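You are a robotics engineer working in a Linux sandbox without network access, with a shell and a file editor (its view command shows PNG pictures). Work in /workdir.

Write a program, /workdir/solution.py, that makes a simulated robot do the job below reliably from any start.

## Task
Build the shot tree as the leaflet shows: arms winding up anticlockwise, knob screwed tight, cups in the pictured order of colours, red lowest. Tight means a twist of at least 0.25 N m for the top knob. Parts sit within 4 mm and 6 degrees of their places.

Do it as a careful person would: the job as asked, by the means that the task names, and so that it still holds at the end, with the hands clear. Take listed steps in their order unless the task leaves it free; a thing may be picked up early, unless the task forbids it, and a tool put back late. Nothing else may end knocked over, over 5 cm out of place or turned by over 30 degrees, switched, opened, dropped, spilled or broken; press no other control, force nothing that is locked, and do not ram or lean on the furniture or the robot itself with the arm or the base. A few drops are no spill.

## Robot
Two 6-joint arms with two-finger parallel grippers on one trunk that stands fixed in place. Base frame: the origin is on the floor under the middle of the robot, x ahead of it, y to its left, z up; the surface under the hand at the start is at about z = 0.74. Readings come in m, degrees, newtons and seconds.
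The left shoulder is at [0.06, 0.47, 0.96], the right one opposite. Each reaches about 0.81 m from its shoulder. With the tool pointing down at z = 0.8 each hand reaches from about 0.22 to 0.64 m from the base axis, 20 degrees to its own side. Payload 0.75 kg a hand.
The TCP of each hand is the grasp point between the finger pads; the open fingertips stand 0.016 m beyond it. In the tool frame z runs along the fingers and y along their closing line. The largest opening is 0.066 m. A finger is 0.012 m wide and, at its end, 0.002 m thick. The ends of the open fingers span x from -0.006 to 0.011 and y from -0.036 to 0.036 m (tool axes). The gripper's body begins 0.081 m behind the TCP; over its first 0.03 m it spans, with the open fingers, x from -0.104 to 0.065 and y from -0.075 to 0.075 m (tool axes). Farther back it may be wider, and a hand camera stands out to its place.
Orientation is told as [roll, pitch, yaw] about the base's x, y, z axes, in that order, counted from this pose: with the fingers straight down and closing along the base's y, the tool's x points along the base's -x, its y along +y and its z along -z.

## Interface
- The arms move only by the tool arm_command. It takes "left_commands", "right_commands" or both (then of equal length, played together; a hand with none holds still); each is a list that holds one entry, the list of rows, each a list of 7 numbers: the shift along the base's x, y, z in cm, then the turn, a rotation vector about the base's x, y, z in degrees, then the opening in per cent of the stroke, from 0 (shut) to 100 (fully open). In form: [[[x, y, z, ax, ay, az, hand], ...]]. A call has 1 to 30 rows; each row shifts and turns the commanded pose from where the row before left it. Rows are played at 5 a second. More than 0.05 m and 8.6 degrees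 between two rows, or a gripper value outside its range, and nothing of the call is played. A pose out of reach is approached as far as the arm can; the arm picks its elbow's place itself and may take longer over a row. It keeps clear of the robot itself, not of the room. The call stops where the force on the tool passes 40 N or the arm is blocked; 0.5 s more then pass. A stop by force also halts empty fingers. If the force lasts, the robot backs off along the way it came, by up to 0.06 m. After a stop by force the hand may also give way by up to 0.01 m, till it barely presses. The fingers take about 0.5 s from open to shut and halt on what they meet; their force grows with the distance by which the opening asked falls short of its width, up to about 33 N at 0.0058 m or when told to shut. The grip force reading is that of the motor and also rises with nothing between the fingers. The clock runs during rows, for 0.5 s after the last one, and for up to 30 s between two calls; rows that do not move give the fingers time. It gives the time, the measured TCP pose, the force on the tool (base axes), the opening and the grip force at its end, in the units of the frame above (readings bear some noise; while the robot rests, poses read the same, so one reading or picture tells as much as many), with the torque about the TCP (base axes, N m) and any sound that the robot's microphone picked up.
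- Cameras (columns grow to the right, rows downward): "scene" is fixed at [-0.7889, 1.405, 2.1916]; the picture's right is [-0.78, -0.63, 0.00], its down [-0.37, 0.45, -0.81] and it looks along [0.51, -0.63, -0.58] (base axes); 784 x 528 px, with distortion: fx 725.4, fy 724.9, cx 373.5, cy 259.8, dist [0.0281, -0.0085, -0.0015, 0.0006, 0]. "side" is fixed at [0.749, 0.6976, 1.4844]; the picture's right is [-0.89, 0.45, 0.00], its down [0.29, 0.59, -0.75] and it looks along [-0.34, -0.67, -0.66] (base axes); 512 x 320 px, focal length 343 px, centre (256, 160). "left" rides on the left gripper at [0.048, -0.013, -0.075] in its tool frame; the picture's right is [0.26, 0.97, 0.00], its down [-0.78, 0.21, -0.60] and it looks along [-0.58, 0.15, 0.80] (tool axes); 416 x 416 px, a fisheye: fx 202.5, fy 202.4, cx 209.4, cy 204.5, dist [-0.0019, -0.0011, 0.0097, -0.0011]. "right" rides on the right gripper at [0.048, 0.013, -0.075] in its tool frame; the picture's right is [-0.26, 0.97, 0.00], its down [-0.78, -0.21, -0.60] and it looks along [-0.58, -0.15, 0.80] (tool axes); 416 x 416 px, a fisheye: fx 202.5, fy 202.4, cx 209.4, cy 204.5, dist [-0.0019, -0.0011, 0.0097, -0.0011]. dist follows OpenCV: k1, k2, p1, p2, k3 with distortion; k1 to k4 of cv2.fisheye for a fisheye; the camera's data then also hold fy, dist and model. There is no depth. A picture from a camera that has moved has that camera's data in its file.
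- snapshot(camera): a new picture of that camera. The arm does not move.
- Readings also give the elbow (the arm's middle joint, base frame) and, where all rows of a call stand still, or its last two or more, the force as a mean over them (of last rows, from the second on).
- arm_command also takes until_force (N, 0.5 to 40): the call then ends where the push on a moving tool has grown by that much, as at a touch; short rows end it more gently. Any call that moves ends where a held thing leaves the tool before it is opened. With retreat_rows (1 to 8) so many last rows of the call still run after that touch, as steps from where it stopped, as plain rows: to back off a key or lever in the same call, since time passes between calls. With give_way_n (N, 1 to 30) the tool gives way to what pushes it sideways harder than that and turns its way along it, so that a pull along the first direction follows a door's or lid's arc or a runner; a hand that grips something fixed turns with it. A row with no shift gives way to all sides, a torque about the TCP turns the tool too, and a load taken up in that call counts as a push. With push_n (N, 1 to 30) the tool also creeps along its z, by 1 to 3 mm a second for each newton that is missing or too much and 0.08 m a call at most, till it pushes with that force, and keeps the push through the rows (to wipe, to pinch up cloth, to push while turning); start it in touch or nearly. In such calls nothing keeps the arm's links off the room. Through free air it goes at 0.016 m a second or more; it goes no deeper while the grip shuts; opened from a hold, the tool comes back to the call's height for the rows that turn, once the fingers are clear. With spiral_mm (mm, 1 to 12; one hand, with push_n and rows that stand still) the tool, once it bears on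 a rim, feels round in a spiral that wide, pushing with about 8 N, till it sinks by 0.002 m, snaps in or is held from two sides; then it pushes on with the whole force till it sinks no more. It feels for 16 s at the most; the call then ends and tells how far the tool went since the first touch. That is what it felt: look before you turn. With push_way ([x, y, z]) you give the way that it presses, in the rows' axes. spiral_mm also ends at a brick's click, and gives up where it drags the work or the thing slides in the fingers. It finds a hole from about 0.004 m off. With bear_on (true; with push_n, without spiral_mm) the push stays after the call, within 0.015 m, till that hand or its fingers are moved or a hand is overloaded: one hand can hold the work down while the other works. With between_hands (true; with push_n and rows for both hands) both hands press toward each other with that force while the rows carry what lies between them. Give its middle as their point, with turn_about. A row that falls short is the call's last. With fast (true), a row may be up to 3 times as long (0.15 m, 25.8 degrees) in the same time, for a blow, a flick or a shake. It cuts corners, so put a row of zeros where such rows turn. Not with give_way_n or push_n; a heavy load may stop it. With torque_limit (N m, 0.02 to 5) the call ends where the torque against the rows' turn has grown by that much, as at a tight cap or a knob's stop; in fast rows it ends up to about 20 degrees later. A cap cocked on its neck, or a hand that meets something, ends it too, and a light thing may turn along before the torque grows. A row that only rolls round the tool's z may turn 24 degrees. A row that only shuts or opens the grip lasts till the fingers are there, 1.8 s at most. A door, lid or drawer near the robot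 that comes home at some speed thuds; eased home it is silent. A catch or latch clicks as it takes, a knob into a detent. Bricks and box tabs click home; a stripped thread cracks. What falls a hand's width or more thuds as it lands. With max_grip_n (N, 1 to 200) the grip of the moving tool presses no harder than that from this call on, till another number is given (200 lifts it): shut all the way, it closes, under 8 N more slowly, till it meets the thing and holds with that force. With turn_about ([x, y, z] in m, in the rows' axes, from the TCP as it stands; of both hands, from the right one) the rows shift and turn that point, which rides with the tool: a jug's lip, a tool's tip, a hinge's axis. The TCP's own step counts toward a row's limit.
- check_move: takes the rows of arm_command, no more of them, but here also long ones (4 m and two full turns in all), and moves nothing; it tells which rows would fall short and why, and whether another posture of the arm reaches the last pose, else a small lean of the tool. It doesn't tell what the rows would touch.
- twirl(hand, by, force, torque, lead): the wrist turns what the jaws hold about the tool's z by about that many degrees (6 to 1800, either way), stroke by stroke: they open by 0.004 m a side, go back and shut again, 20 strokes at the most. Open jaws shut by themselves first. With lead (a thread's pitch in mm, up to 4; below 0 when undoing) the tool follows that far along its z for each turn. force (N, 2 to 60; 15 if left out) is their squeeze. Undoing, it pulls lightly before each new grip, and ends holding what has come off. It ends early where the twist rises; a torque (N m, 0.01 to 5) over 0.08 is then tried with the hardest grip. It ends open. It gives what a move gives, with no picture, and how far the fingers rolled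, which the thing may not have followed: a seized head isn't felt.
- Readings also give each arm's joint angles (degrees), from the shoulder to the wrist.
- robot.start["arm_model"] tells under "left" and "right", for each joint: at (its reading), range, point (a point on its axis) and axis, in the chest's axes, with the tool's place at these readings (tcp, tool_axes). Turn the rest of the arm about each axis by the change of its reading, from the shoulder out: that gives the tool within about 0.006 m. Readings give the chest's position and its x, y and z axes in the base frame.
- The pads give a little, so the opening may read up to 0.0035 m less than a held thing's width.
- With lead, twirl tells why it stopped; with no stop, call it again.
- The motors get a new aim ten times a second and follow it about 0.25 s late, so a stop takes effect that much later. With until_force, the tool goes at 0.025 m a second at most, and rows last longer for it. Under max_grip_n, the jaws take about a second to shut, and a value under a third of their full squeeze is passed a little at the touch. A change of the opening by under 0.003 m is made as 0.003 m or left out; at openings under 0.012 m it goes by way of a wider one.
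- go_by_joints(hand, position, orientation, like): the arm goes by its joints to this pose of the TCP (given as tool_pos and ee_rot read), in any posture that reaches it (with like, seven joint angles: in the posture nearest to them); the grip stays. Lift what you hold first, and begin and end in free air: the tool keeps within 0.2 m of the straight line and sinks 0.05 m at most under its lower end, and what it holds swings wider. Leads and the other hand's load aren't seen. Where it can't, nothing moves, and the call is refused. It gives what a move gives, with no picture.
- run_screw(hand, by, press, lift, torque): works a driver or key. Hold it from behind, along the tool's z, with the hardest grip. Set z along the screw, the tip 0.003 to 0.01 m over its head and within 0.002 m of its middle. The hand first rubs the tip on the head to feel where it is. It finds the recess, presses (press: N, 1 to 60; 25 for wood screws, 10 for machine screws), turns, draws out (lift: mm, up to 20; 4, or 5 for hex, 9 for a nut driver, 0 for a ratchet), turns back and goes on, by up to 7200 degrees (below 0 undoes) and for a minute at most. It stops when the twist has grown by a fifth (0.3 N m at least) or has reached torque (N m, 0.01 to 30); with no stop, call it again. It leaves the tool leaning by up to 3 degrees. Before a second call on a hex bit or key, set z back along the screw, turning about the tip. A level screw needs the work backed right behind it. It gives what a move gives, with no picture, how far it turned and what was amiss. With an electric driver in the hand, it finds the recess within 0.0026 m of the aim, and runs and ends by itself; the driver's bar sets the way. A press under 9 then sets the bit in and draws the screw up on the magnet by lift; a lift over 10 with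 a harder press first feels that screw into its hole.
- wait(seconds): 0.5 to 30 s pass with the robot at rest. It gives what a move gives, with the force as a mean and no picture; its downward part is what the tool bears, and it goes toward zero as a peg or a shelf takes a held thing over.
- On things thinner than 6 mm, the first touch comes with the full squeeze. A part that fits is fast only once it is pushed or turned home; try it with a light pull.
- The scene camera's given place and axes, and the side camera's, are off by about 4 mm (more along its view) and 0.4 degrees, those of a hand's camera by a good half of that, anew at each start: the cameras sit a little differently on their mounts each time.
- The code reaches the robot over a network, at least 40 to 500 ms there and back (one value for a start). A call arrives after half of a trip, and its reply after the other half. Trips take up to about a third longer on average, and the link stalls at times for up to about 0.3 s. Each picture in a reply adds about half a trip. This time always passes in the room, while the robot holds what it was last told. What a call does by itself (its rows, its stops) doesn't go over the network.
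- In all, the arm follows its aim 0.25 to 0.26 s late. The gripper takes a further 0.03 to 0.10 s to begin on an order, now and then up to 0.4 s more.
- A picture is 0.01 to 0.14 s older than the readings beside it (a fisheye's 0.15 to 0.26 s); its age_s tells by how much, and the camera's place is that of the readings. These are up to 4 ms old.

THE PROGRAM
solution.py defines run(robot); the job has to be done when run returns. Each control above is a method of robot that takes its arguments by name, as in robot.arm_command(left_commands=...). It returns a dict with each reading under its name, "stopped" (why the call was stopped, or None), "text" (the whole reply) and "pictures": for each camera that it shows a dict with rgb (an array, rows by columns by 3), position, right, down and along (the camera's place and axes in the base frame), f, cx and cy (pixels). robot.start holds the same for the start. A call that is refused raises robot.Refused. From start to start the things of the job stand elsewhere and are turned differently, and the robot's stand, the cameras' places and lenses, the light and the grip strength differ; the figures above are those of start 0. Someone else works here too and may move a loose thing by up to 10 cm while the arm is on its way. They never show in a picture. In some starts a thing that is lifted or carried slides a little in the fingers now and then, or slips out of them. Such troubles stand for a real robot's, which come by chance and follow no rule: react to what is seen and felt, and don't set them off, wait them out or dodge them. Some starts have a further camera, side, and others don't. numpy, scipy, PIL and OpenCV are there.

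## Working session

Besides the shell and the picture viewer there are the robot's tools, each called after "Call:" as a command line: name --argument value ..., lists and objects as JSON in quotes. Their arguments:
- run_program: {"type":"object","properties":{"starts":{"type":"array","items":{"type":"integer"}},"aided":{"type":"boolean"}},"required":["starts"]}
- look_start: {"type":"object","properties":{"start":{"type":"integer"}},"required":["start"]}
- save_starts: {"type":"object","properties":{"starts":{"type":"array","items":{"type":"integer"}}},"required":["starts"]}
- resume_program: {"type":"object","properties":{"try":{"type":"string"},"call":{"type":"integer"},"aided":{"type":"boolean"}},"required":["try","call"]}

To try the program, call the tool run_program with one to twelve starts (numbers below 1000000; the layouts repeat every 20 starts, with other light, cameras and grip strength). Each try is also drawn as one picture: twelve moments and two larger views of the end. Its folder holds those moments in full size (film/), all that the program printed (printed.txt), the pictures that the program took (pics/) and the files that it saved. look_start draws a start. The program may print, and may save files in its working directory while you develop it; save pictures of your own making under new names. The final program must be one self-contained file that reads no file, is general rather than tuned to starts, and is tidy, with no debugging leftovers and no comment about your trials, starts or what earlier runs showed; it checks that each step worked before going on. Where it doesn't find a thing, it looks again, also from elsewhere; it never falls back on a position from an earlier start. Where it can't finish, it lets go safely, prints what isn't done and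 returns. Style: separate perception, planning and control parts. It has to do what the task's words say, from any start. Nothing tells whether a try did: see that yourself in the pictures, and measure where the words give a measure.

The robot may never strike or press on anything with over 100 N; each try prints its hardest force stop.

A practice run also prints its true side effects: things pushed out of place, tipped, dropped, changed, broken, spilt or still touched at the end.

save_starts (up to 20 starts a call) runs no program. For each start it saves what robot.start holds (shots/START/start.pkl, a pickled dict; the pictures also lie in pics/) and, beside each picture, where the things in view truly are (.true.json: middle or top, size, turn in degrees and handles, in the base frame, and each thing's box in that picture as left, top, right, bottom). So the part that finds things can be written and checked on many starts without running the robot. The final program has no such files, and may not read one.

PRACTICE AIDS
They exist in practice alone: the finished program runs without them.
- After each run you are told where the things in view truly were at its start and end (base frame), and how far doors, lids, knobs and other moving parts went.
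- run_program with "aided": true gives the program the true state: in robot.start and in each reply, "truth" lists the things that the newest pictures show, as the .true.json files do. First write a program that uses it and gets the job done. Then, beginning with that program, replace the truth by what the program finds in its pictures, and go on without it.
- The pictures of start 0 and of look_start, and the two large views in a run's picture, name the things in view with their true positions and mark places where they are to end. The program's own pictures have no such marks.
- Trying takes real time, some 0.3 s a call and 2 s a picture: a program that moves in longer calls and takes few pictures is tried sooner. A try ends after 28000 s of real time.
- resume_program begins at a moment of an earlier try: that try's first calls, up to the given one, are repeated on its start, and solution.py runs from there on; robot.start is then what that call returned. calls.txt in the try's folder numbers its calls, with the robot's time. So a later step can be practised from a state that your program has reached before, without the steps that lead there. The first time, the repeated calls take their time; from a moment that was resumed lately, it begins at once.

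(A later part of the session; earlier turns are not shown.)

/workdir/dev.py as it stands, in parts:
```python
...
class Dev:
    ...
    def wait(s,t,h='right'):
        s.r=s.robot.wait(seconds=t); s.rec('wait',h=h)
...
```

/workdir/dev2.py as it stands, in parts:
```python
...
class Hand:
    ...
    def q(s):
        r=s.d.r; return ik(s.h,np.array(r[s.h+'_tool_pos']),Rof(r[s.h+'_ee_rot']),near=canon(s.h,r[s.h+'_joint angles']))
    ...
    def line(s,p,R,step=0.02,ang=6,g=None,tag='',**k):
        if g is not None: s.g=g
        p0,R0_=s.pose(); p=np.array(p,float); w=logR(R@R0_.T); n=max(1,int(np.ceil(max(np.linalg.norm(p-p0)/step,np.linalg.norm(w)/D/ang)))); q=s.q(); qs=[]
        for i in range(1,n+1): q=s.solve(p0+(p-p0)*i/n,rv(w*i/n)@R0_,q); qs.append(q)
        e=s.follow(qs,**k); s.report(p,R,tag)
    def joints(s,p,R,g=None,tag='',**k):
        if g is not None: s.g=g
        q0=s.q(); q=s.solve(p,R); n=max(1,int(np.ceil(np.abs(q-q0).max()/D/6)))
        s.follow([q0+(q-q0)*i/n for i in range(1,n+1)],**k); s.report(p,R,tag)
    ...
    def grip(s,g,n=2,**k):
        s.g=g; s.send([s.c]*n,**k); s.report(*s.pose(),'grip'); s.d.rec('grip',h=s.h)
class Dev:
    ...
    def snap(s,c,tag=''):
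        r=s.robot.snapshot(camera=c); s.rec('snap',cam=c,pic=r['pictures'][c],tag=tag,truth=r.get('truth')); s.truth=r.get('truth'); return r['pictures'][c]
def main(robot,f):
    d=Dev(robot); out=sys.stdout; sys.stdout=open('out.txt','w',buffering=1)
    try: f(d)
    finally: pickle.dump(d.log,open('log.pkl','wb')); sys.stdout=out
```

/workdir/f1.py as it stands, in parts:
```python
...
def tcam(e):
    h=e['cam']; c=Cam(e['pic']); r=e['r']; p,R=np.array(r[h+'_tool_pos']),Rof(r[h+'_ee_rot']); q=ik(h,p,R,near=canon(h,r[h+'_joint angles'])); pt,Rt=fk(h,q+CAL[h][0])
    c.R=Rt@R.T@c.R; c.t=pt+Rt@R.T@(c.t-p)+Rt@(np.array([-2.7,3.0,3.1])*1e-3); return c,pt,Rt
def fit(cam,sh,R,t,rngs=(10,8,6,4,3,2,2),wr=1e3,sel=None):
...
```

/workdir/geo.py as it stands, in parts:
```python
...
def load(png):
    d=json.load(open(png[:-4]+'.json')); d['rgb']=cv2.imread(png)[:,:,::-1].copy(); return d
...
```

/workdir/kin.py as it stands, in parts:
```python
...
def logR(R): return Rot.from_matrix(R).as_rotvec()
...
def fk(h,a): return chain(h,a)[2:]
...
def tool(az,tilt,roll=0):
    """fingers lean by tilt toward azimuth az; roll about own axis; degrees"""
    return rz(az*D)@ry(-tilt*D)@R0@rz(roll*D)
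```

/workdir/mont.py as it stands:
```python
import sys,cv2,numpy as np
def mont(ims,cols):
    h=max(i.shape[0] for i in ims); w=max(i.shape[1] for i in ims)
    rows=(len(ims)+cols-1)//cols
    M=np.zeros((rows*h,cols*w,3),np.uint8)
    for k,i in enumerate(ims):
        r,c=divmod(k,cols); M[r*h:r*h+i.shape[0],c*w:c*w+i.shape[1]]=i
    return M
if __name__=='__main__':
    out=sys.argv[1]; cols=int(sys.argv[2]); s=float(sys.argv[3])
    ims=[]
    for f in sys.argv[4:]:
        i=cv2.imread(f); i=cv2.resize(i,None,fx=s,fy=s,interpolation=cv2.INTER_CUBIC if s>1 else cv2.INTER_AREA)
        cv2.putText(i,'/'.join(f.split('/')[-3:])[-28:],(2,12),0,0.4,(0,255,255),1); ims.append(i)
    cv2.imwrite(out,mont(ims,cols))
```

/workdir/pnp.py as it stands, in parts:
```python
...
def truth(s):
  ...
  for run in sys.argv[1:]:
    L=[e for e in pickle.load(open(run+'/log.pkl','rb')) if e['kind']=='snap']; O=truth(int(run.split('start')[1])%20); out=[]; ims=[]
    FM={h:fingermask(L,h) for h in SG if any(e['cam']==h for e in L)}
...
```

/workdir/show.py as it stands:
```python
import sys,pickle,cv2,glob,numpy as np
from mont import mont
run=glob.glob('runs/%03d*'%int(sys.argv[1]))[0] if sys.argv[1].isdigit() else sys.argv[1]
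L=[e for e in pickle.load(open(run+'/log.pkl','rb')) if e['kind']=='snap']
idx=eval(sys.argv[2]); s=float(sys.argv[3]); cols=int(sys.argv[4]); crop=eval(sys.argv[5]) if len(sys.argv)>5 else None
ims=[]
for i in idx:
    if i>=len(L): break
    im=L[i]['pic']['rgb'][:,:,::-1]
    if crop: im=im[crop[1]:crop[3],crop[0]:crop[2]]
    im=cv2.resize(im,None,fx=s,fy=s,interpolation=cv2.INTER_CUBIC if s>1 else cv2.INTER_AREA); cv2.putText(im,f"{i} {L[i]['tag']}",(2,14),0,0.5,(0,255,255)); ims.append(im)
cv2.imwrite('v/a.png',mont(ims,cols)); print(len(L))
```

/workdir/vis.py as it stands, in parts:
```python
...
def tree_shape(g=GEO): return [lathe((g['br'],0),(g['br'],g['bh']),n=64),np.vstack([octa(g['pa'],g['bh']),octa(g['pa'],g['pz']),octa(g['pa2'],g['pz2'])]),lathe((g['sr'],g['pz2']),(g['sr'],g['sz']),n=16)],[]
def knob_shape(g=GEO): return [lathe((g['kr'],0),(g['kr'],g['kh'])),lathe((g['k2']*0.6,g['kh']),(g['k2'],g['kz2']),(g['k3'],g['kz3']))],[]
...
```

View /workdir/v/a.png

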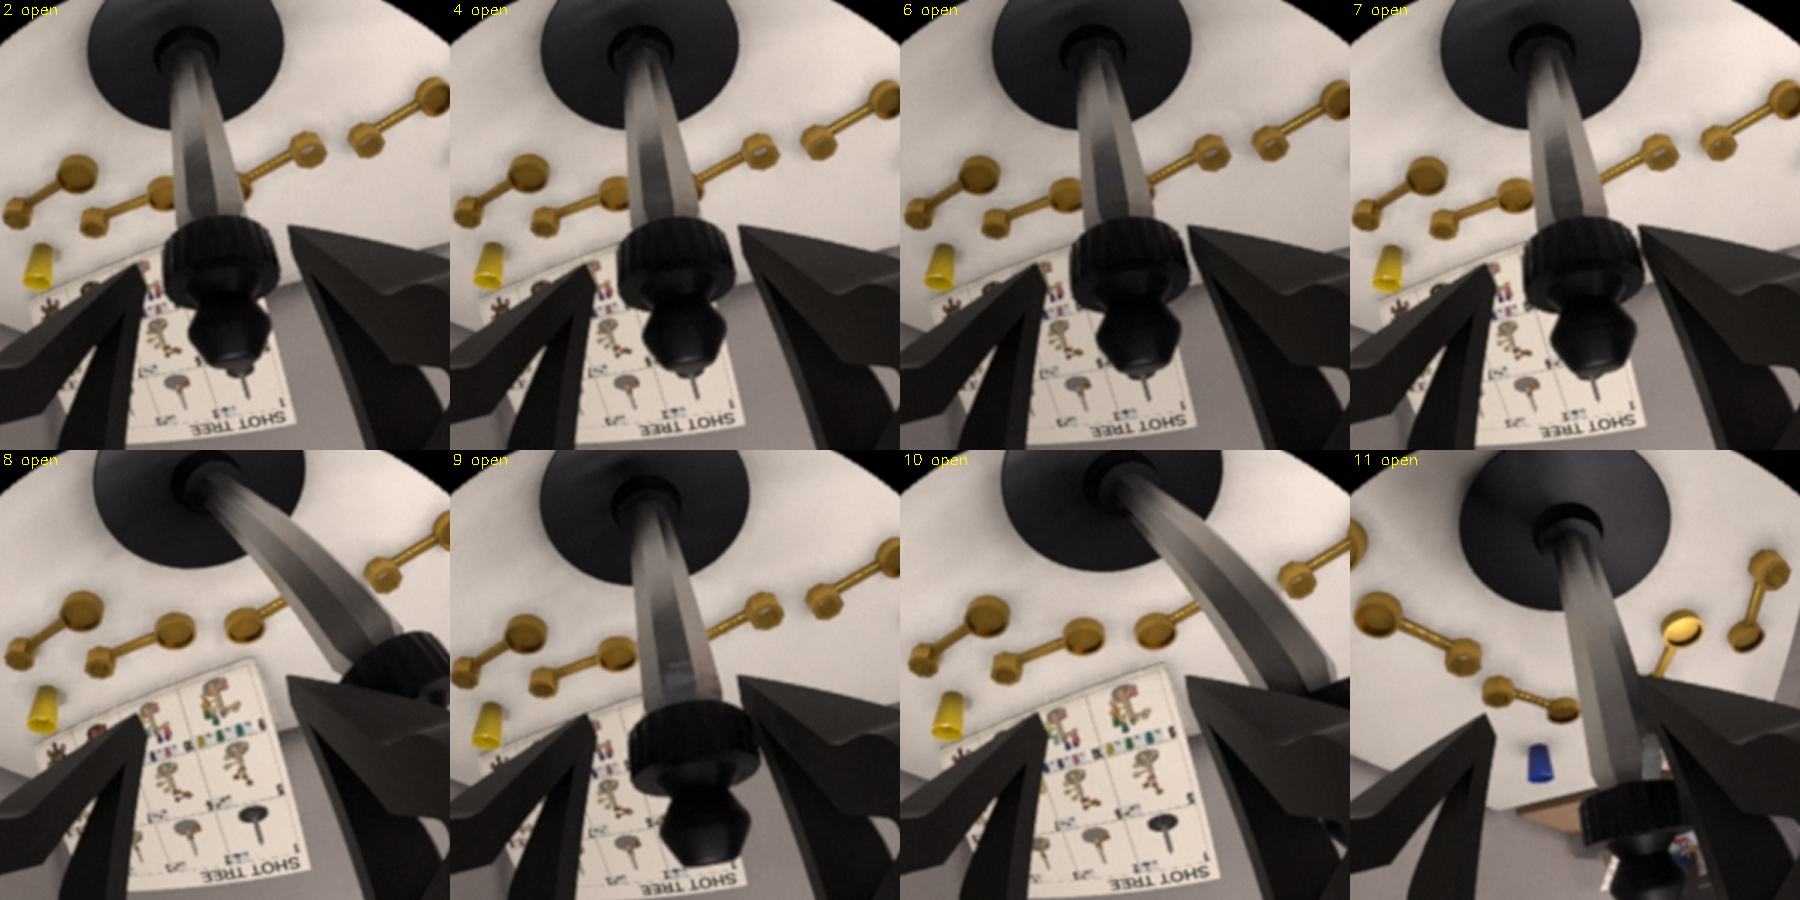

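```bash
cd /workdir; grep -v '^grip' runs/016*/out.txt | cut -c1-125 | awk 'NR<10||NR>52'
```

```text
arc r p [466.78 -18.42 967.15] err [-0.48 -1.57  2.14] [ 0.14 -0.24 -0.18] F [-4.6, -4.4, -1.8] T [0.03, -0.09, -0.04] w 0.04
    LOOK 101 tree [466.08  -9.68 738.49] knob [467.08  -9.46 948.59] rel [  0.01  -0.51 210.1 ] [-0.2   0.27 -0.45] 0.06 0.29
arc r p [456.13  -4.7  966.72] err [-2.58  2.95  1.71] [ 0.29 -0.28  0.53] F [-6.7, -7.7, 0.6] T [0.1, -0.06, 0.08] w 0.036 3
    LOOK -5 tree [464.24  -3.5  737.37] knob [464.69  -3.83 947.41] rel [ -1.52   0.63 210.04] [ 0.27  0.54 -0.86] 0.07 0.34
arc r p [468.97 -15.83 966.7 ] err [ 0.12 -0.03  0.6 ] [-0.07 -0.09 -0.01] F [-0.7, 0.4, 0.2] T [-0.09, 0.03, 0.05] w 0.05 0.
    LOOK 101 tree [464.17  -5.22 738.15] knob [465.28  -5.14 947.98] rel [  0.32  -1.05 209.83] [-0.31  0.21 -0.47] 0.07 0.32
arc r p [452.1    0.8  965.83] err [-6.    4.57  0.91] [0.27 0.21 0.34] F [-9.3, -9.8, 0.7] T [0.1, 0.01, 0.08] w 0.0349 33.5
    LOOK -5 tree [462.02   1.67 737.48] knob [462.39   1.35 947.25] rel [ -1.62   0.5  209.76] [ 0.23  0.54 -0.37] 0.05 0.38
arc r p [467.07 -11.68 968.34] err [ 0.03 -0.19  2.84] [ 0.16 -0.22  0.18] F [-6.2, -4.9, -3.5] T [0.01, -0.08, -0.04] w 0.04
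arc r p [459.95  -1.42 960.67] err [-0.57 -0.42 -2.48] [-0.08  0.23 -0.1 ] F [-4.1, -3.7, -1.5] T [0.0, -0.04, -0.02] w 0.049
    LOOK 101 tree [457.5    6.54 737.85] knob [458.48   6.28 943.79] rel [  0.21   0.13 205.94] [ 0.11  0.22 -0.36] 0.05 0.37
arc r p [450.4    7.98 960.  ] err [-1.13 -0.45 -0.86] [ 0.16  0.41 -0.7 ] F [-9.4, -13.8, 0.2] T [0.35, -0.08, 0.03] w 0.035
    LOOK -5 tree [457.71   8.71 737.53] knob [457.94   8.49 942.99] rel [ -1.36   0.18 205.45] [ 0.11  0.45 -0.81] 0.05 0.35
arc r p [461.1    0.78 966.95] err [0.85 0.85 5.64] [ 0.45 -0.46  0.03] F [-4.3, -3.9, -1.6] T [-0.01, -0.05, -0.04] w 0.05 0
    LOOK 101 tree [457.33   6.84 738.01] knob [458.27   6.64 943.55] rel [  0.11  -0.15 205.54] [ 0.01  0.23 -0.65] 0.05 0.29
arc r p [451.63   7.62 965.87] err [ 0.28 -0.92  5.37] [ 0.42 -0.82  0.39] F [-6.1, -9.6, 3.6] T [-0.11, -0.01, 0.1] w 0.0358
    LOOK -5 tree [457.57   9.13 737.39] knob [457.85   8.85 942.47] rel [ -1.04   0.01 205.07] [ 0.08  0.37 -0.88] 0.05 0.36
arc r p [459.75   0.01 959.19] err [-0.28 -0.28 -1.87] [-0.18  0.3  -0.06] F [-6.4, -4.5, -2.1] T [0.04, -0.1, -0.04] w 0.049
    LOOK 101 tree [456.94   6.97 738.25] knob [458.09   6.92 943.31] rel [  0.23   0.25 205.06] [ 0.08  0.26 -0.63] 0.05 0.39
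arc r p [437.8   19.72 958.46] err [-13.46  10.82  -1.52] [0.71 0.76 1.39] F [-10.4, -6.0, 0.4] T [0.2, 0.08, 0.16] w 0.0313 
    LOOK -5 tree [455.89  19.29 739.14] knob [457.34  10.49 944.33] rel [-12.26   2.91 204.99] [ 3.35  3.87 -3.1 ] 0.43 0.64
arc r p [459.85   0.41 961.42] err [-0.   -0.16  0.6 ] [-0.01 -0.19  0.15] F [-0.9, -1.1, -0.7] T [-0.03, 0.0, -0.02] w 0.049
    LOOK 101 tree [454.81  18.38 737.91] knob [455.8   18.27 942.81] rel [ -0.6   1.  204.9] [ 0.31  0.44 -0.54] 0.05 0.34
```

```bash
cd /workdir; cat > solution.py <<'E'
import sys; sys.path.insert(0,'/workdir')
from dev2 import *
def f(d):
    L,R=d.H['left'],d.H['right']
    L.joints([0.2,0.3,1.0],tool(0,0)); R.joints([0.38,-0.22,1.05],tool(30,30,0),gain=0); c0=R.c.copy(); print(c0/D)
    def go(c,n,**k):
        a=R.c.copy(); rows=[]; p0,R0_=fk('right',a)
        for i in range(1,n+1):
            p,G=fk('right',a+(c-a)*i/n); rows.append(list((p-p0)*100)+list(logR(G@R0_.T)/D)+[100]); p0,R0_=p,G
        t=d.r['time_s']; d.r=d.robot.arm_command(right_commands=[rows],**k); R.c=c; q1=R.q(); dt=d.r['time_s']-t
        d.r=d.robot.wait(seconds=0.5); q2=R.q(); d.r=d.robot.wait(seconds=2); q3=R.q(); return (q1-c)/D,(q2-c)/D,(q3-c)/D,dt
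    for j,amp in enumerate([12,8,8,25,25,25]):
        e=np.eye(6)[j]*amp*D; go(c0-e,10)
        for s,n in ((1,25),(-1,25),(1,12),(-1,12),(1,6),(-1,6),(1,3),(-1,3)):
            a,b,c,dt=go(c0+s*e,n,**({'fast':True} if n<6 else {})); print(j,'v %6.1f'%(s*2*amp/n*5),'dt %.1f'%(dt-n/5),'%.2f %.2f %.2f'%(a[j],b[j],c[j]),a-c,d.r['stopped'] or '')
        go(c0,8)
def run(robot): main(robot,f)
E
```

```text
(no output)
```

Call:
run_program --starts '[0]' --aided true

```text
start 0: the program ran to its end; ended at 393 s after 182 calls; force stops 0; side effects: none; picture: runs/017_start0/film.png
truly, at the start (base frame, m): tree arm middle [0.305, 0.145, 0.75], turned 78.0 degrees; red shot cup middle [0.278, -0.439, 0.768], turned -15.0 degrees; tree arm middle [0.301, -0.27, 0.75], turned -52.0 degrees; orange shot cup middle [0.51, 0.302, 0.768], turned 92.0 degrees; tree arm middle [0.416, 0.19, 0.75], turned -120.0 degrees; yellow shot cup middle [0.608, -0.3, 0.768], turned 170.0 degrees; tree arm middle [0.409, -0.277, 0.75], turned -97.0 degrees; green shot cup middle [0.347, 0.368, 0.768], turned -111.0 degrees; tree arm middle [0.621, 0.022, 0.75], turned -72.0 degrees; teal shot cup middle [0.375, -0.423, 0.768], turned 168.0 degrees; tree arm middle [0.528, -0.207, 0.75], turned 90.0 degrees; blue shot cup middle [0.651, 0.315, 0.768], turned 21.0 degrees; tree arm middle [0.586, 0.186, 0.75], turned 117.0 degrees; purple shot cup middle [0.466, -0.402, 0.768], turned 168.0 degrees; tree arm middle [0.603, -0.14, 0.75], turned 86.0 degrees; pink shot cup middle [0.437, 0.42, 0.768], turned 134.0 degrees
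truly, at the end (base frame, m): tree arm middle [0.305, 0.145, 0.75], turned 78.0 degrees; red shot cup middle [0.278, -0.439, 0.768], turned -15.0 degrees; tree arm middle [0.301, -0.27, 0.75], turned -52.0 degrees; orange shot cup middle [0.51, 0.302, 0.768], turned 92.0 degrees; tree arm middle [0.416, 0.19, 0.75], turned -120.0 degrees; yellow shot cup middle [0.608, -0.3, 0.768], turned 170.0 degrees; tree arm middle [0.409, -0.277, 0.75], turned -97.0 degrees; green shot cup middle [0.347, 0.368, 0.768], turned -111.0 degrees; tree arm middle [0.621, 0.022, 0.75], turned -72.0 degrees; teal shot cup middle [0.375, -0.423, 0.768], turned 168.0 degrees; tree arm middle [0.528, -0.207, 0.75], turned 90.0 degrees; blue shot cup middle [0.651, 0.315, 0.768], turned 21.0 degrees; tree arm middle [0.586, 0.186, 0.75], turned 117.0 degrees; purple shot cup middle [0.466, -0.402, 0.768], turned 168.0 degrees; tree arm middle [0.603, -0.14, 0.75], turned 86.0 degrees; pink shot cup middle [0.437, 0.42, 0.768], turned 134.0 degrees
```

```bash
cd /workdir; cat runs/017*/out.txt | cut -c1-125
```

```text
 l p [201.01 299.58 997.19] err [ 1.01 -0.42 -2.81] [0.05 0.23 0.  ] F [2.4, -2.0, -0.8] T [-0.1, -0.04, -0.02] w 0.066 0.0  
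 r p [ 380.25 -220.25 1045.73] err [ 0.25 -0.25 -4.27] [-0.3   0.14 -0.02] F [-1.4, 0.5, -2.0] T [0.06, -0.1, 0.0] w 0.066 0.
[ 39.83  -9.63 105.94  -5.21  53.99  14.64]
0 v    4.8 dt 0.6 0.03 0.06 0.08 [-0.06  0.03  0.03  0.    0.04  0.04] 
0 v   -4.8 dt 0.6 0.46 0.24 0.21 [ 0.25  0.09 -0.09 -0.21  0.06  0.07] 
0 v   10.0 dt 0.8 -0.02 0.16 0.16 [-0.18  0.02  0.09  0.22  0.05 -0.19] 
0 v  -10.0 dt 0.5 0.43 0.35 0.36 [ 0.07  0.02  0.1   0.04 -0.03 -0.04] 
0 v   20.0 dt 0.6 -0.27 -0.15 -0.10 [-0.17 -0.02  0.08  0.07  0.03 -0.09] 
0 v  -20.0 dt 0.6 0.22 0.08 0.09 [ 0.14  0.05 -0.07  0.04  0.02 -0.08] 
0 v   40.0 dt 0.6 -0.20 0.06 0.08 [-0.28 -0.03  0.03  0.08  0.08 -0.12] 
0 v  -40.0 dt 0.6 0.63 0.42 0.31 [ 0.33  0.08 -0.24 -0.    0.16  0.01] 
1 v    3.2 dt 0.6 0.04 0.19 0.18 [-0.04 -0.13 -0.13  0.09  0.04 -0.11] 
1 v   -3.2 dt 0.6 1.86 1.81 1.73 [-0.07  0.13 -0.    0.17  0.05 -0.22] 
1 v    6.7 dt 0.5 -0.05 0.10 0.20 [ 0.04 -0.24 -0.07  0.03  0.   -0.  ] 
1 v   -6.7 dt 0.6 1.75 1.73 1.63 [ 0.09  0.12  0.04 -0.16 -0.03  0.19] 
1 v   13.3 dt 0.5 0.27 0.39 0.39 [-0.02 -0.12  0.14  0.05 -0.03 -0.14] 
1 v  -13.3 dt 0.6 1.94 1.91 1.81 [ 0.02  0.14 -0.07 -0.1   0.06  0.09] 
1 v   26.7 dt 0.6 0.10 0.33 0.33 [ 0.08 -0.23 -0.05 -0.11 -0.01  0.12] 
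1 v  -26.7 dt 0.6 2.13 2.04 1.98 [ 0.    0.15  0.01 -0.01 -0.16  0.02] 
2 v    3.2 dt 0.6 -0.03 0.07 0.16 [ 0.03 -0.03 -0.2  -0.06  0.03  0.04] 
2 v   -3.2 dt 0.5 1.08 1.02 0.93 [ 0.09  0.    0.15 -0.1   0.18  0.16] 
2 v    6.7 dt 0.6 0.21 0.42 0.56 [-0.08  0.06 -0.35  0.07  0.07 -0.05] 
2 v   -6.7 dt 0.6 1.31 1.15 0.96 [ 0.02 -0.03  0.35  0.01 -0.01 -0.02] 
2 v   13.3 dt 0.6 -0.18 -0.14 -0.00 [ 0.01 -0.   -0.18  0.02 -0.02  0.08] 
2 v  -13.3 dt 0.7 1.30 1.14 1.06 [ 0.03 -0.02  0.24 -0.06  0.09  0.1 ] 
2 v   26.7 dt 0.5 0.32 0.67 0.74 [-0.04  0.01 -0.41  0.07  0.08 -0.11] 
2 v  -26.7 dt 0.6 1.36 1.12 1.01 [-0.03 -0.04  0.35  0.01  0.   -0.14] 
3 v   10.0 dt 0.6 -0.70 -0.67 -0.68 [-0.04 -0.01 -0.03 -0.02 -0.04 -0.06] 
3 v  -10.0 dt 0.6 -0.02 -0.29 -0.27 [-0.05 -0.03  0.08  0.25 -0.12 -0.17] 
3 v   20.8 dt 0.6 -0.89 -0.68 -0.67 [ 0.06  0.01 -0.03 -0.22  0.08  0.1 ] 
3 v  -20.8 dt 0.6 0.01 -0.33 -0.32 [-0.07 -0.04 -0.02  0.34 -0.09 -0.15] 
3 v   41.7 dt 0.6 -1.20 -0.93 -0.99 [-0.01  0.07  0.03 -0.22  0.05 -0.08] 
3 v  -41.7 dt 0.6 0.20 -0.26 -0.44 [-0.08  0.05 -0.11  0.64 -0.15 -0.07] 
3 v   83.3 dt 0.8 -0.54 -0.27 -0.27 [ 0.09 -0.02  0.03 -0.27  0.19  0.11] 
3 v  -83.3 dt 0.5 0.48 -0.21 -0.23 [ 0.02 -0.02 -0.03  0.71  0.09 -0.03] 
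4 v   10.0 dt 0.9 -0.05 -0.08 -0.06 [ 0.13  0.05 -0.03 -0.11  0.02  0.15] 
4 v  -10.0 dt 0.6 0.75 0.75 0.64 [ 0.05  0.02 -0.01 -0.22  0.11  0.24] 
4 v   20.8 dt 0.6 -0.48 -0.31 -0.18 [-0.09 -0.   -0.02  0.03 -0.3  -0.07] 
4 v  -20.8 dt 0.5 1.27 1.04 1.00 [ 0.05  0.04  0.01 -0.16  0.27  0.16] 
4 v   41.7 dt 0.7 -0.64 -0.46 -0.43 [-0.04  0.07 -0.16 -0.08 -0.21 -0.01] 
4 v  -41.7 dt 0.6 1.02 0.92 0.86 [-0.04 -0.05  0.21  0.11  0.16 -0.18] 
4 v   83.3 dt 0.5 -0.99 -0.25 -0.19 [-0.03 -0.02 -0.06 -0.14 -0.8   0.16] 
4 v  -83.3 dt 0.7 0.76 0.62 0.47 [ 0.02 -0.02  0.03  0.09  0.29 -0.07] 
5 v   10.0 dt 0.6 -0.56 -0.43 -0.58 [ 0.07  0.02 -0.04 -0.08  0.08  0.02] 
5 v  -10.0 dt 0.6 0.83 0.84 0.72 [-0.01  0.02 -0.06 -0.05  0.05  0.11] 
5 v   20.8 dt 0.6 -0.59 -0.54 -0.44 [ 0.19 -0.06  0.23 -0.27 -0.15 -0.16] 
5 v  -20.8 dt 0.6 1.20 0.91 0.93 [ 0.02  0.02 -0.05 -0.13  0.04  0.27] 
5 v   41.7 dt 0.6 -0.18 -0.13 -0.15 [ 0.04  0.04 -0.06 -0.06  0.07 -0.03] 
5 v  -41.7 dt 0.7 0.86 0.23 0.29 [-0.03 -0.03  0.   -0.25 -0.02  0.57] 
5 v   83.3 dt 0.6 -0.70 -0.42 -0.44 [ 0.02 -0.08  0.24 -0.02 -0.19 -0.25] 
5 v  -83.3 dt 0.6 1.08 0.73 0.80 [-0.05  0.02 -0.11  0.07  0.06  0.28] 
```

```bash
cd /workdir; cat > solution.py <<'E'
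import sys; sys.path.insert(0,'/workdir')
from dev2 import *
from f1 import tcam,fit,knob_shape,tree_shape
S=np.array([0.4653,-0.009,0.9475])
def look(d):
    d.snap('right'); c,p,G=tcam(d.log[-1]); R1,t1,u1,m1,n1=fit(c,tree_shape(),np.eye(3),np.r_[S[:2],0.7375]); R2,t2,u2,m2,n2=fit(c,knob_shape(),np.eye(3),S,wr=1e5)
    print('    LOOK tree',t1*1000,'inhand',G.T@(t2+[0,0,0.008]-p)*1000,'rel',R1.T@(t2-t1)*1000,logR(R1)/D,'%.2f %.2f'%(m1,m2)); assert np.linalg.norm(t2-S)<0.006; S[:]=t2
    return np.linalg.norm(G.T@(t2+[0,0,0.008]-p)-[0,0,0.013])
def f(d):
    L,R=d.H['left'],d.H['right']; R.g=75; G=tool(48,17,0); aim=lambda:S+[0,0,0.008]-G[:,2]*0.013
    R.line(aim(),G); look(d); R.line(aim(),G); e=look(d)
    for i in range(20):
        if e>0.0015: R.line(aim(),G)
        z=fk('right',R.c)[1][:,2]; row=lambda a,g:[0,0,0]+list(z*a)+[g]
        for j in range(2):
            rows=[row(-22.5,68)]*2+[row(0,0)]*3+[row(22.5,0)]*4+[row(0,0)]
            d.r=d.robot.arm_command(right_commands=[rows],max_grip_n=6); r=d.r; print('F',r['right_ft_force'],'T',r['right_ft_torque'],r['right_grip_width'],r['right_gripper_force'],r['stopped'],r['time_s'],R.q()/D)
            d.r=d.robot.arm_command(right_commands=[[row(0,68)]*2+[row(-22.5,68)]*2+[row(0,68)]])
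        e=look(d)
def run(robot): main(robot,f)
E
```

```text
(no output)
```

Call:
resume_program --try "014_start0" --call 55

```text
start 0: the program crashed; ended at 335 s after 109 calls; force stops 0; side effects: none; picture: runs/018_start0/film.png
truly, at the start (base frame, m): tree arm middle [0.305, 0.145, 0.75], turned 78.0 degrees; red shot cup middle [0.278, -0.439, 0.768], turned -15.0 degrees; tree arm middle [0.301, -0.27, 0.75], turned -52.0 degrees; orange shot cup middle [0.51, 0.302, 0.768], turned 92.0 degrees; tree arm middle [0.416, 0.19, 0.75], turned -120.0 degrees; yellow shot cup middle [0.608, -0.3, 0.768], turned 170.0 degrees; tree arm middle [0.409, -0.277, 0.75], turned -97.0 degrees; green shot cup middle [0.347, 0.368, 0.768], turned -111.0 degrees; tree arm middle [0.621, 0.022, 0.75], turned -72.0 degrees; teal shot cup middle [0.375, -0.423, 0.768], turned 168.0 degrees; tree arm middle [0.528, -0.207, 0.75], turned 90.0 degrees; blue shot cup middle [0.651, 0.315, 0.768], turned 21.0 degrees; tree arm middle [0.586, 0.186, 0.75], turned 117.0 degrees; purple shot cup middle [0.466, -0.402, 0.768], turned 168.0 degrees; tree arm middle [0.603, -0.14, 0.75], turned 86.0 degrees; pink shot cup middle [0.437, 0.42, 0.768], turned 134.0 degrees
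truly, at the end (base frame, m): tree arm middle [0.305, 0.145, 0.75], turned 78.0 degrees; red shot cup middle [0.278, -0.439, 0.768], turned -15.0 degrees; tree arm middle [0.301, -0.27, 0.75], turned -52.0 degrees; orange shot cup middle [0.51, 0.302, 0.768], turned 92.0 degrees; tree arm middle [0.416, 0.19, 0.75], turned -120.0 degrees; yellow shot cup middle [0.608, -0.3, 0.768], turned 170.0 degrees; tree arm middle [0.409, -0.277, 0.75], turned -97.0 degrees; green shot cup middle [0.347, 0.368, 0.768], turned -111.0 degrees; tree arm middle [0.621, 0.022, 0.75], turned -72.0 degrees; teal shot cup middle [0.375, -0.423, 0.768], turned 168.0 degrees; tree arm middle [0.528, -0.207, 0.75], turned 90.0 degrees; blue shot cup middle [0.651, 0.315, 0.768], turned 21.0 degrees; tree arm middle [0.586, 0.186, 0.75], turned 117.0 degrees; purple shot cup middle [0.466, -0.402, 0.768], turned 168.0 degrees; tree arm middle [0.603, -0.14, 0.75], turned 86.0 degrees; pink shot cup middle [0.437, 0.42, 0.768], turned 134.0 degrees
Traceback (most recent call last):
  File "solution.py", line 20, in run
    def run(robot): main(robot,f)
                    ~~~~^^^^^^^^^
  File "/workdir/dev2.py", line 65, in main
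    try: f(d)
         ~^^^
  File "solution.py", line 19, in f
    e=look(d)
  File "solution.py", line 7, in look
    print('    LOOK tree',t1*1000,'inhand',G.T@(t2+[0,0,0.008]-p)*1000,'rel',R1.T@(t2-t1)*1000,logR(R1)/D,'%.2f %.2f'%(m1,m2)); assert np.linalg.norm(t2-S)<0.006; S[:]=t2
                                                                                                                                       ^^^^^^^^^^^^^^^^^^^^^^^^^^
AssertionError
```

```bash
cd /workdir; cut -c1-125 runs/018*/out.txt | awk '/^F/{n++; if(n%2)next}1' | grep -v '^ r'; python show.py 18 "[1,5,12,21]" 1.5 4 "(60,0,360,300)"; tail -2 runs/018*/calls.txt
```

```text
    LOOK tree [465.8   -8.54 737.41] inhand [-0.57 -0.01 13.54] rel [ -0.03  -0.04 210.46] [-0.01  0.27 -0.67] 0.05 0.20
    LOOK tree [465.76  -8.52 737.55] inhand [-0.37  0.51 13.96] rel [ -0.02  -0.03 210.46] [-0.    0.27 -0.52] 0.05 0.24
F [-3.3, -4.5, -0.2] T [0.1, -0.08, 0.04] 0.0362 5.6 None 116.5 [47.78 44.89 38.74  1.02 80.1  46.79]
    LOOK tree [465.66  -8.53 737.65] inhand [ 0.47  1.6  14.2 ] rel [ -0.25  -0.19 209.81] [-0.06  0.34 -0.91] 0.05 0.23
F [-4.0, -3.5, 0.1] T [0.01, -0.1, 0.04] 0.0373 7.3 None 128.9 [47.91 45.5  38.44  1.07 80.42 47.02]
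    LOOK tree [465.64  -8.28 737.63] inhand [ 1.09  0.55 15.25] rel [ -0.07  -0.06 209.23] [-0.    0.26 -0.6 ] 0.05 0.19
F [-0.8, -1.2, -0.5] T [-0.12, -0.05, 0.05] 0.037 6.8 None 141.1 [47.87 45.39 38.51  0.93 80.18 46.94]
    LOOK tree [465.89  -8.55 737.53] inhand [ 0.12 -0.24 12.88] rel [ -0.11  -0.02 208.55] [-0.01  0.25 -0.73] 0.05 0.23
F [-2.2, -3.5, 0.1] T [0.0, -0.15, 0.01] 0.0366 5.4 None 152.7 [47.84 45.27 38.63  1.01 80.12 46.9 ]
    LOOK tree [465.4   -9.3  736.17] inhand [ 1.04  0.82 15.14] rel [ -0.09  -0.07 208.  ] [-0.17  0.33 -0.74] 0.06 0.24
F [-0.3, -1.8, 0.6] T [-0.18, 0.07, 0.0] 0.0368 5.0 None 165.8 [47.96 45.29 38.8   0.9  80.06 46.83]
    LOOK tree [465.84  -8.43 737.65] inhand [-0.65 -0.15 13.69] rel [ -0.15  -0.11 207.47] [-0.05  0.27 -0.67] 0.06 0.24
F [-4.2, -5.8, -3.7] T [0.01, 0.0, 0.02] 0.0364 6.1 None 176.8 [47.93 45.18 38.7   0.85 80.13 46.99]
    LOOK tree [465.65  -8.4  737.75] inhand [ 1.43  0.69 16.77] rel [ -0.09  -0.12 206.66] [-0.05  0.29 -0.73] 0.05 0.20
F [2.4, 0.9, 4.7] T [-0.25, 0.15, 0.05] 0.0365 5.6 None 189.5 [47.83 45.2  39.04  1.02 79.77 46.88]
    LOOK tree [465.86  -8.47 737.6 ] inhand [ 1.15  0.97 14.92] rel [ -0.03  -0.02 206.06] [-0.01  0.27 -0.87] 0.05 0.24
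F [1.8, -0.4, 1.9] T [-0.01, -0.04, 0.03] 0.037 7.5 None 201.9 [47.88 45.42 38.79  0.63 79.69 46.72]
    LOOK tree [465.79  -8.13 737.82] inhand [ 0.58  1.01 15.31] rel [ -0.1   -0.01 205.5 ] [-0.01  0.27 -0.68] 0.05 0.19
F [2.1, 0.8, 1.6] T [-0.07, 0.12, 0.03] 0.0362 5.1 None 213.6 [47.8  45.11 39.08  0.72 79.48 47.1 ]
    LOOK tree [465.51  -8.5  737.5 ] inhand [ 2.61  0.06 17.44] rel [  0.04   0.01 205.04] [-0.    0.28 -0.75] 0.06 0.21
F [3.6, 3.3, 5.3] T [-0.19, 0.1, 0.02] 0.0323 4.9 stopped in row 10 (right hand): the held thing left the tool; the commanded
    LOOK tree [465.84  -8.49 737.8 ] inhand [-0.16  4.88 15.7 ] rel [  0.15   0.03 204.56] [-0.02  0.24 -0.73] 0.05 0.20
F [1.4, 2.4, 5.7] T [-0.04, 0.08, 0.04] 0.0323 3.8 stopped in row 10 (right hand): the held thing left the tool; the commande
    LOOK tree [465.88  -8.14 737.26] inhand [-2.99  3.79 12.9 ] rel [ -0.07   0.01 204.67] [ 0.01  0.26 -0.91] 0.07 0.22
F [-1.1, -1.8, 0.1] T [-0.11, -0.1, -0.02] 0.0314 6.0 stopped in row 10 (right hand): the held thing left the tool; the comma
    LOOK tree [465.49  -6.8  737.34] inhand [-3.77  1.18 17.59] rel [  0.13  -0.04 204.61] [-0.05  0.22 -0.74] 0.06 0.22
F [2.1, 4.4, 0.9] T [-0.2, 0.1, 0.01] 0.0313 5.7 stopped in row 10 (right hand): the held thing left the tool; the commanded 
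    LOOK tree [464.52  -4.42 737.45] inhand [-4.04  2.57 20.98] rel [  0.57   0.24 204.64] [ 0.03 -0.02 -0.73] 0.06 0.18
F [-3.8, -5.0, -3.1] T [-0.03, -0.09, 0.1] 0.0362 5.3 None 280.2 [48.8  45.   39.92  0.63 79.82 46.35]
    LOOK tree [464.3   -4.99 737.53] inhand [-2.35 -2.24 15.67] rel [  0.23  -0.04 204.69] [-0.03  0.17 -0.75] 0.06 0.23
F [0.0, -0.9, 0.7] T [-0.06, -0.07, -0.06] 0.0322 3.6 stopped in row 10 (right hand): the held thing left the tool; the comma
    LOOK tree [464.31  -4.55 737.05] inhand [-0.74  4.63 17.94] rel [  0.49   0.01 204.57] [-0.02  0.06 -0.94] 0.06 0.15
F [-5.2, -5.6, 0.6] T [0.0, -0.05, -0.03] 0.0304 5.5 stopped in row 9 (right hand): the held thing left the tool; the command
    LOOK tree [464.16  -1.16 737.34] inhand [-2.89  0.52 23.67] rel [  0.45  -0.21 204.52] [-0.16  0.16 -0.4 ] 0.06 0.18
F [-5.1, -1.4, -0.3] T [-0.03, 0.07, -0.02] 0.0348 4.6 None 320.3 [49.5  47.17 35.65  1.56 82.15 41.79]
    LOOK tree [461.83   6.31 736.97] inhand [-4.05 -4.14 18.48] rel [  1.27  -0.88 204.47] [ 0.63  1.11 -2.54] 0.11 0.56
F [-2.1, -2.4, 0.0] T [-0.05, -0.11, 0.17] 0.0374 7.7 None 333.0 [49.23 48.86 33.14  1.1  82.57 43.79]
    LOOK tree [461.88   6.91 738.2 ] inhand [-1.38  2.11 14.15] rel [ -3.44   3.15 204.4 ] [ 0.78  1.11 -3.19] 0.12 0.21
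20
163 334.7 s arm_command
164 334.8 s snapshot
```

View /workdir/v/a.png

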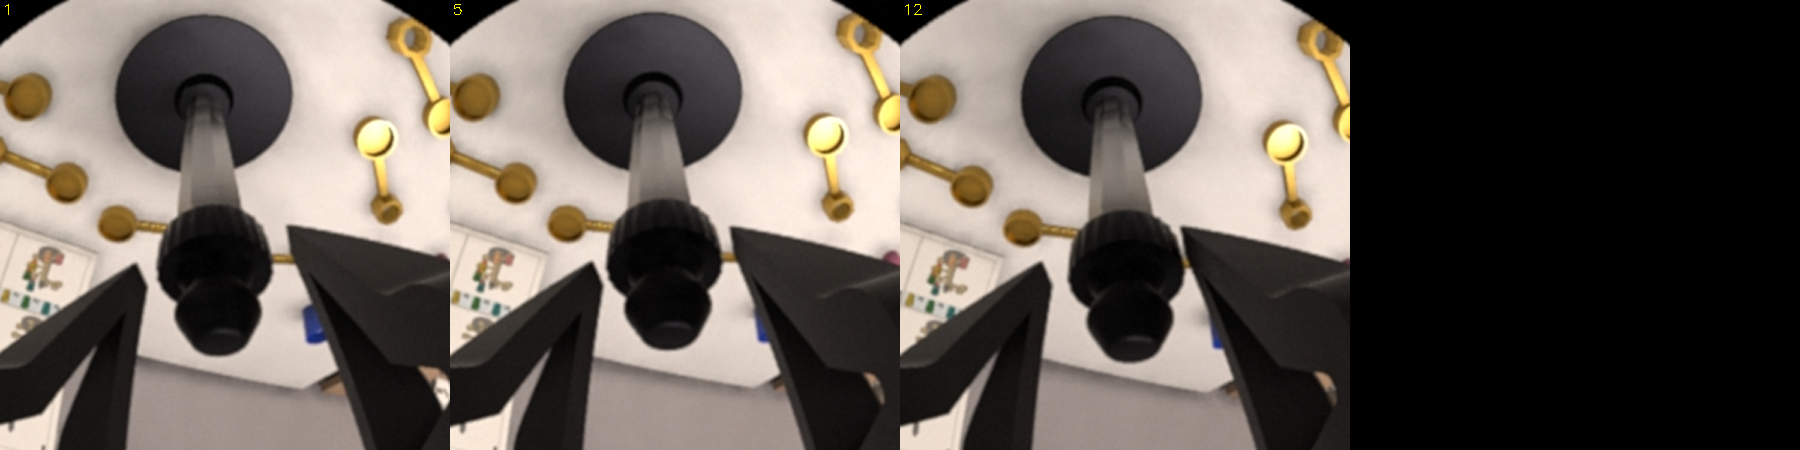

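```bash
cd /workdir; grep -n snapshot runs/018*/calls.txt | tail -12 | head -5; python - <<'E'
s=open('solution.py').read()
s=s[:s.index('def f(d)')]+'''def f(d):
    L,R=d.H['left'],d.H['right']; R.g=80; S[:]=[0.4665,-0.0088,0.9425]
    def aim(az): G=tool(az,24,0); return S+[0,0,0.005]-G[:,2]*0.013,G
    for k in range(2):
        R.line(*aim(72)); look(d); R.line(*aim(72)); look(d); R.grip(0,n=4,max_grip_n=200)
        for az in range(66,20,-6):
            R.line(*aim(az),gain=0,relax=False,hold=2); print('      T',d.r['right_ft_torque'],d.r['text'].count('crack'))
            if az%12==0: look(d)
        R.grip(80,n=3); look(d)
def run(robot): main(robot,f)
'''
open('solution.py','w').write(s)
E
```

```text
98:98 191.3 s snapshot
104:104 203.7 s snapshot
110:110 215.3 s snapshot
116:116 229.3 s snapshot
122:122 243.5 s snapshot
```

Call:
resume_program --try "018_start0" --call 115

```text
start 0: the program crashed; ended at 251 s after 21 calls; force stops 0; side effects: none; picture: runs/019_start0/film.png
truly, at the start (base frame, m): tree arm middle [0.305, 0.145, 0.75], turned 78.0 degrees; red shot cup middle [0.278, -0.439, 0.768], turned -15.0 degrees; tree arm middle [0.301, -0.27, 0.75], turned -52.0 degrees; orange shot cup middle [0.51, 0.302, 0.768], turned 92.0 degrees; tree arm middle [0.416, 0.19, 0.75], turned -120.0 degrees; yellow shot cup middle [0.608, -0.3, 0.768], turned 170.0 degrees; tree arm middle [0.409, -0.277, 0.75], turned -97.0 degrees; green shot cup middle [0.347, 0.368, 0.768], turned -111.0 degrees; tree arm middle [0.621, 0.022, 0.75], turned -72.0 degrees; teal shot cup middle [0.375, -0.423, 0.768], turned 168.0 degrees; tree arm middle [0.528, -0.207, 0.75], turned 90.0 degrees; blue shot cup middle [0.651,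 0.315, 0.768], turned 21.0 degrees; tree arm middle [0.586, 0.186, 0.75], turned 117.0 degrees; purple shot cup middle [0.466, -0.402, 0.768], turned 168.0 degrees; tree arm middle [0.603, -0.14, 0.75], turned 86.0 degrees; pink shot cup middle [0.437, 0.42, 0.768], turned 134.0 degrees
truly, at the end (base frame, m): tree arm middle [0.305, 0.145, 0.75], turned 78.0 degrees; red shot cup middle [0.278, -0.439, 0.768], turned -15.0 degrees; tree arm middle [0.301, -0.27, 0.75], turned -52.0 degrees; orange shot cup middle [0.51, 0.302, 0.768], turned 92.0 degrees; tree arm middle [0.416, 0.19, 0.75], turned -120.0 degrees; yellow shot cup middle [0.608, -0.3, 0.768], turned 170.0 degrees; tree arm middle [0.409, -0.277, 0.75], turned -97.0 degrees; green shot cup middle [0.347, 0.368, 0.768], turned -111.0 degrees; tree arm middle [0.621, 0.022, 0.75], turned -72.0 degrees; teal shot cup middle [0.375, -0.423, 0.768], turned 168.0 degrees; tree arm middle [0.528, -0.207, 0.75], turned 90.0 degrees; blue shot cup middle [0.651, 0.315, 0.768], turned 21.0 degrees; tree arm middle [0.586, 0.186, 0.75], turned 117.0 degrees; purple shot cup middle [0.466, -0.402, 0.768], turned 168.0 degrees; tree arm middle [0.603, -0.14, 0.75], turned 86.0 degrees; pink shot cup middle [0.437, 0.42, 0.768], turned 134.0 degrees
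Traceback (most recent call last):
  File "solution.py", line 18, in run
    def run(robot): main(robot,f)
                    ~~~~^^^^^^^^^
  File "/workdir/dev2.py", line 65, in main
    try: f(d)
         ~^^^
  File "solution.py", line 13, in f
    R.line(*aim(72)); look(d); R.line(*aim(72)); look(d); R.grip(0,n=4,max_grip_n=200)
                      ~~~~^^^
  File "solution.py", line 7, in look
    print('    LOOK tree',t1*1000,'inhand',G.T@(t2+[0,0,0.008]-p)*1000,'rel',R1.T@(t2-t1)*1000,logR(R1)/D,'%.2f %.2f'%(m1,m2)); assert np.linalg.norm(t2-S)<0.006; S[:]=t2
                                                                                                                                       ^^^^^^^^^^^^^^^^^^^^^^^^^^
AssertionError
```

```bash
cd /workdir; cut -c1-135 runs/019*/out.txt | grep -v '^      T' | sed 's/ r p \[[^]]*\]//'; grep -c 'T .* 1$' runs/019*/out.txt
```

```text
 err [-1.05  0.3  -1.95] [ 0.08 -0.28  0.44] F [3.4, 3.2, 0.9] T [-0.09, 0.09, 0.01] w 0.0523 0.1  231.2 
    LOOK tree [465.62  -9.12 737.89] inhand [-1.34 -1.11  8.04] rel [ -0.66  -1.66 204.75] [-0.34  0.37 -0.48] 0.05 0.35
 err [-1.07  0.28 -0.32] [-0.04 -0.03  0.31] F [0.9, 0.9, -0.4] T [-0.05, -0.05, -0.01] w 0.0523 0.0  232.6 
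    LOOK tree [465.43  -9.24 737.7 ] inhand [-1.46 -1.17 10.38] rel [ -0.26  -0.7  204.62] [-0.16  0.33 -0.28] 0.05 0.27
grip err [0. 0. 0.] [0. 0. 0.] F [5.1, 3.2, 1.1] T [-0.01, 0.44, 0.15] w 0.0349 33.0  234.4 
 err [-0.09 -0.36 -0.1 ] [ 0.13 -0.17  0.57] F [5.3, 5.6, 1.6] T [0.09, 0.36, 0.39] w 0.0349 33.2  235.8 
 err [-0.13 -0.41 -0.19] [ 0.01 -0.36  0.95] F [6.2, 5.3, 1.3] T [0.06, 0.4, 0.44] w 0.0349 32.6  237.2 
    LOOK tree [465.27  -9.19 737.2 ] inhand [-1.48  0.2  10.73] rel [ -0.09  -0.09 204.62] [-0.    0.3  -1.02] 0.05 0.29
 err [-0.45 -1.67  0.4 ] [-0.59 -0.75  1.92] F [1.8, 1.5, -0.4] T [0.01, 0.16, 0.66] w 0.0352 32.8  238.7 
 err [-1.96 -1.65  0.54] [-0.88 -0.31  2.  ] F [-8.1, -9.9, 0.3] T [0.17, 0.21, 0.72] w 0.0356 33.6  240.1 
    LOOK tree [464.55  -8.36 737.39] inhand [-3.71  0.6  11.65] rel [  0.15   0.05 204.64] [ 0.02  0.24 -0.65] 0.05 0.30
 err [-3.97  0.04  0.26] [-0.75 -0.18  2.2 ] F [-6.2, -6.5, 3.2] T [-0.03, 0.2, 0.57] w 0.0356 32.9  241.7 
 err [-6.45  0.59  0.06] [-0.51  0.37  1.2 ] F [-12.0, -10.8, 0.0] T [-0.01, -0.04, 0.23] w 0.0348 32.7  243
    LOOK tree [461.93  -3.83 737.48] inhand [-6.44  0.42 12.95] rel [ -2.69  -0.79 204.14] [-0.2   1.17 -1.33] 0.08 0.25
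 err [-7.06  1.29  0.57] [-0.62  0.53  0.84] F [-12.4, -11.7, 0.2] T [-0.07, 0.0, 0.07] w 0.0346 31.4  244.6
 err [-9.21  3.97  0.73] [-0.39  0.36  1.66] F [-13.3, -10.6, 0.5] T [0.12, 0.05, 0.4] w 0.0344 31.6  246.0 
    LOOK tree [459.09   3.93 737.99] inhand [-7.74 -8.14 13.65] rel [ -0.53  -7.67 203.92] [ 0.06  1.66 -1.94] 0.15 0.43
grip err [0. 0. 0.] [0. 0. 0.] F [-3.4, -5.2, -1.0] T [-0.09, 0.07, -0.01] w 0.0524 0.0  247.6 
    LOOK tree [458.58   3.98 737.9 ] inhand [-5.12 -0.83  9.88] rel [  0.5   -6.9  204.76] [ 0.08  1.21 -1.41] 0.10 0.37
 err [-0.56 -0.88  0.77] [0.02 0.05 0.04] F [-0.1, -1.2, -1.1] T [-0.05, -0.03, 0.02] w 0.0524 0.1  250.4 
    LOOK tree [458.99   3.14 737.73] inhand [-5.96  5.04 13.57] rel [ -2.17  -2.75 204.52] [-0.68  0.79 -0.48] 0.08 0.32
0
```

```bash
cd /workdir; python - <<'E'
import pickle,glob
from pnp import *
L=pickle.load(open(glob.glob('runs/018*')[0]+'/log.pkl','rb'))
print({e['r']['stopped'] for e in L})
print([l for l in open(glob.glob('runs/018*')[0]+'/out.txt') if 'stopped' in l][0])
print([l for l in open(glob.glob('runs/015*')[0]+'/out.txt') if 'stopped' in l][0])
for s in range(20):
    O=truth(s); d=lambda p:min(np.linalg.norm(p[:2]-SH[h][:2]) for h in SH)
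    A=[(d(t),d(t+R[:,0]*0.098)) for k,R,t in O if k=='arm']
    print(s,len(O),'ring/dish far',[(round(a,2),round(b,2)) for a,b in A if a>0.66],'near %.2f'%min(a for a,b in A),'cups %.2f %.2f'%(min(d(t) for k,R,t in O if k=='cup'),max(d(t) for k,R,t in O if k=='cup')))
L=[e for e in pickle.load(open('runs/007_start0/log.pkl','rb')) if e['kind']=='snap']
ims=[]
for i in (0,3):
    im=cv2.resize((255*(L[i]['pic']['rgb'][120:,:,::-1]/255.)**0.6).astype(np.uint8),None,fx=2.4,fy=2.4,interpolation=cv2.INTER_CUBIC)
    for x in range(0,416,50): cv2.line(im,(int(x*2.4),0),(int(x*2.4),12),(0,255,0)); cv2.putText(im,str(x),(int(x*2.4),24),0,0.45,(0,160,0))
    for y in range(150,416,50): cv2.line(im,(0,int((y-120)*2.4)),(12,int((y-120)*2.4)),(0,255,0)); cv2.putText(im,str(y),(14,int((y-120)*2.4)),0,0.45,(0,255,0))
    ims.append(im)
cv2.imwrite('v/a.png',mont(ims,2))
E
```

```text
{None}
F [-2.7, -3.5, -3.7] T [0.07, -0.07, 0.02] 0.0318 6.2 stopped in row 10 (right hand): the held thing left the tool; the commanded pose is now the measured one 221.1 [47.68 45.18 38.59  0.73 80.31 47.16]

arc r p [472.13 -24.08 928.82] err [ 12.31 -14.03  -1.18] [-0.34  0.52 84.61] F [-4.7, -3.6, -1.0] T [0.05, -0.07, -0.05] w 0.0 23.4 stopped in row 4 (right hand): the held thing left the tool; the commanded pose is now the measured one 244.0 

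0 16 ring/dish far [(np.float64(0.68), np.float64(0.73))] near 0.32 cups 0.22 0.61
1 16 ring/dish far [(np.float64(0.73), np.float64(0.69))] near 0.35 cups 0.27 0.69
2 16 ring/dish far [(np.float64(0.75), np.float64(0.69))] near 0.41 cups 0.28 0.62
3 16 ring/dish far [(np.float64(0.74), np.float64(0.67))] near 0.35 cups 0.25 0.66
4 16 ring/dish far [] near 0.26 cups 0.24 0.70
5 16 ring/dish far [(np.float64(0.66), np.float64(0.69)), (np.float64(0.69), np.float64(0.71))] near 0.36 cups 0.25 0.59
6 16 ring/dish far [(np.float64(0.73), np.float64(0.65))] near 0.35 cups 0.27 0.57
7 16 ring/dish far [(np.float64(0.67), np.float64(0.76)), (np.float64(0.7), np.float64(0.62))] near 0.34 cups 0.25 0.67
8 16 ring/dish far [] near 0.23 cups 0.30 0.60
9 16 ring/dish far [(np.float64(0.69), np.float64(0.72)), (np.float64(0.75), np.float64(0.66))] near 0.29 cups 0.25 0.57
10 16 ring/dish far [(np.float64(0.71), np.float64(0.63)), (np.float64(0.69), np.float64(0.74))] near 0.38 cups 0.34 0.59
11 16 ring/dish far [(np.float64(0.74), np.float64(0.71))] near 0.33 cups 0.32 0.60
12 16 ring/dish far [(np.float64(0.67), np.float64(0.72))] near 0.33 cups 0.25 0.73
13 16 ring/dish far [(np.float64(0.68), np.float64(0.77))] near 0.30 cups 0.26 0.68
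14 16 ring/dish far [(np.float64(0.66), np.float64(0.58))] near 0.34 cups 0.25 0.54
15 16 ring/dish far [(np.float64(0.66), np.float64(0.61))] near 0.43 cups 0.25 0.70
16 16 ring/dish far [] near 0.30 cups 0.24 0.67
17 16 ring/dish far [(np.float64(0.69), np.float64(0.75)), (np.float64(0.67), np.float64(0.63)), (np.float64(0.68), np.float64(0.62))] near 0.28 cups 0.26 0.59
18 16 ring/dish far [(np.float64(0.67), np.float64(0.75))] near 0.26 cups 0.23 0.48
19 16 ring/dish far [(np.float64(0.7), np.float64(0.61)), (np.float64(0.68), np.float64(0.64))] near 0.39 cups 0.25 0.72
```

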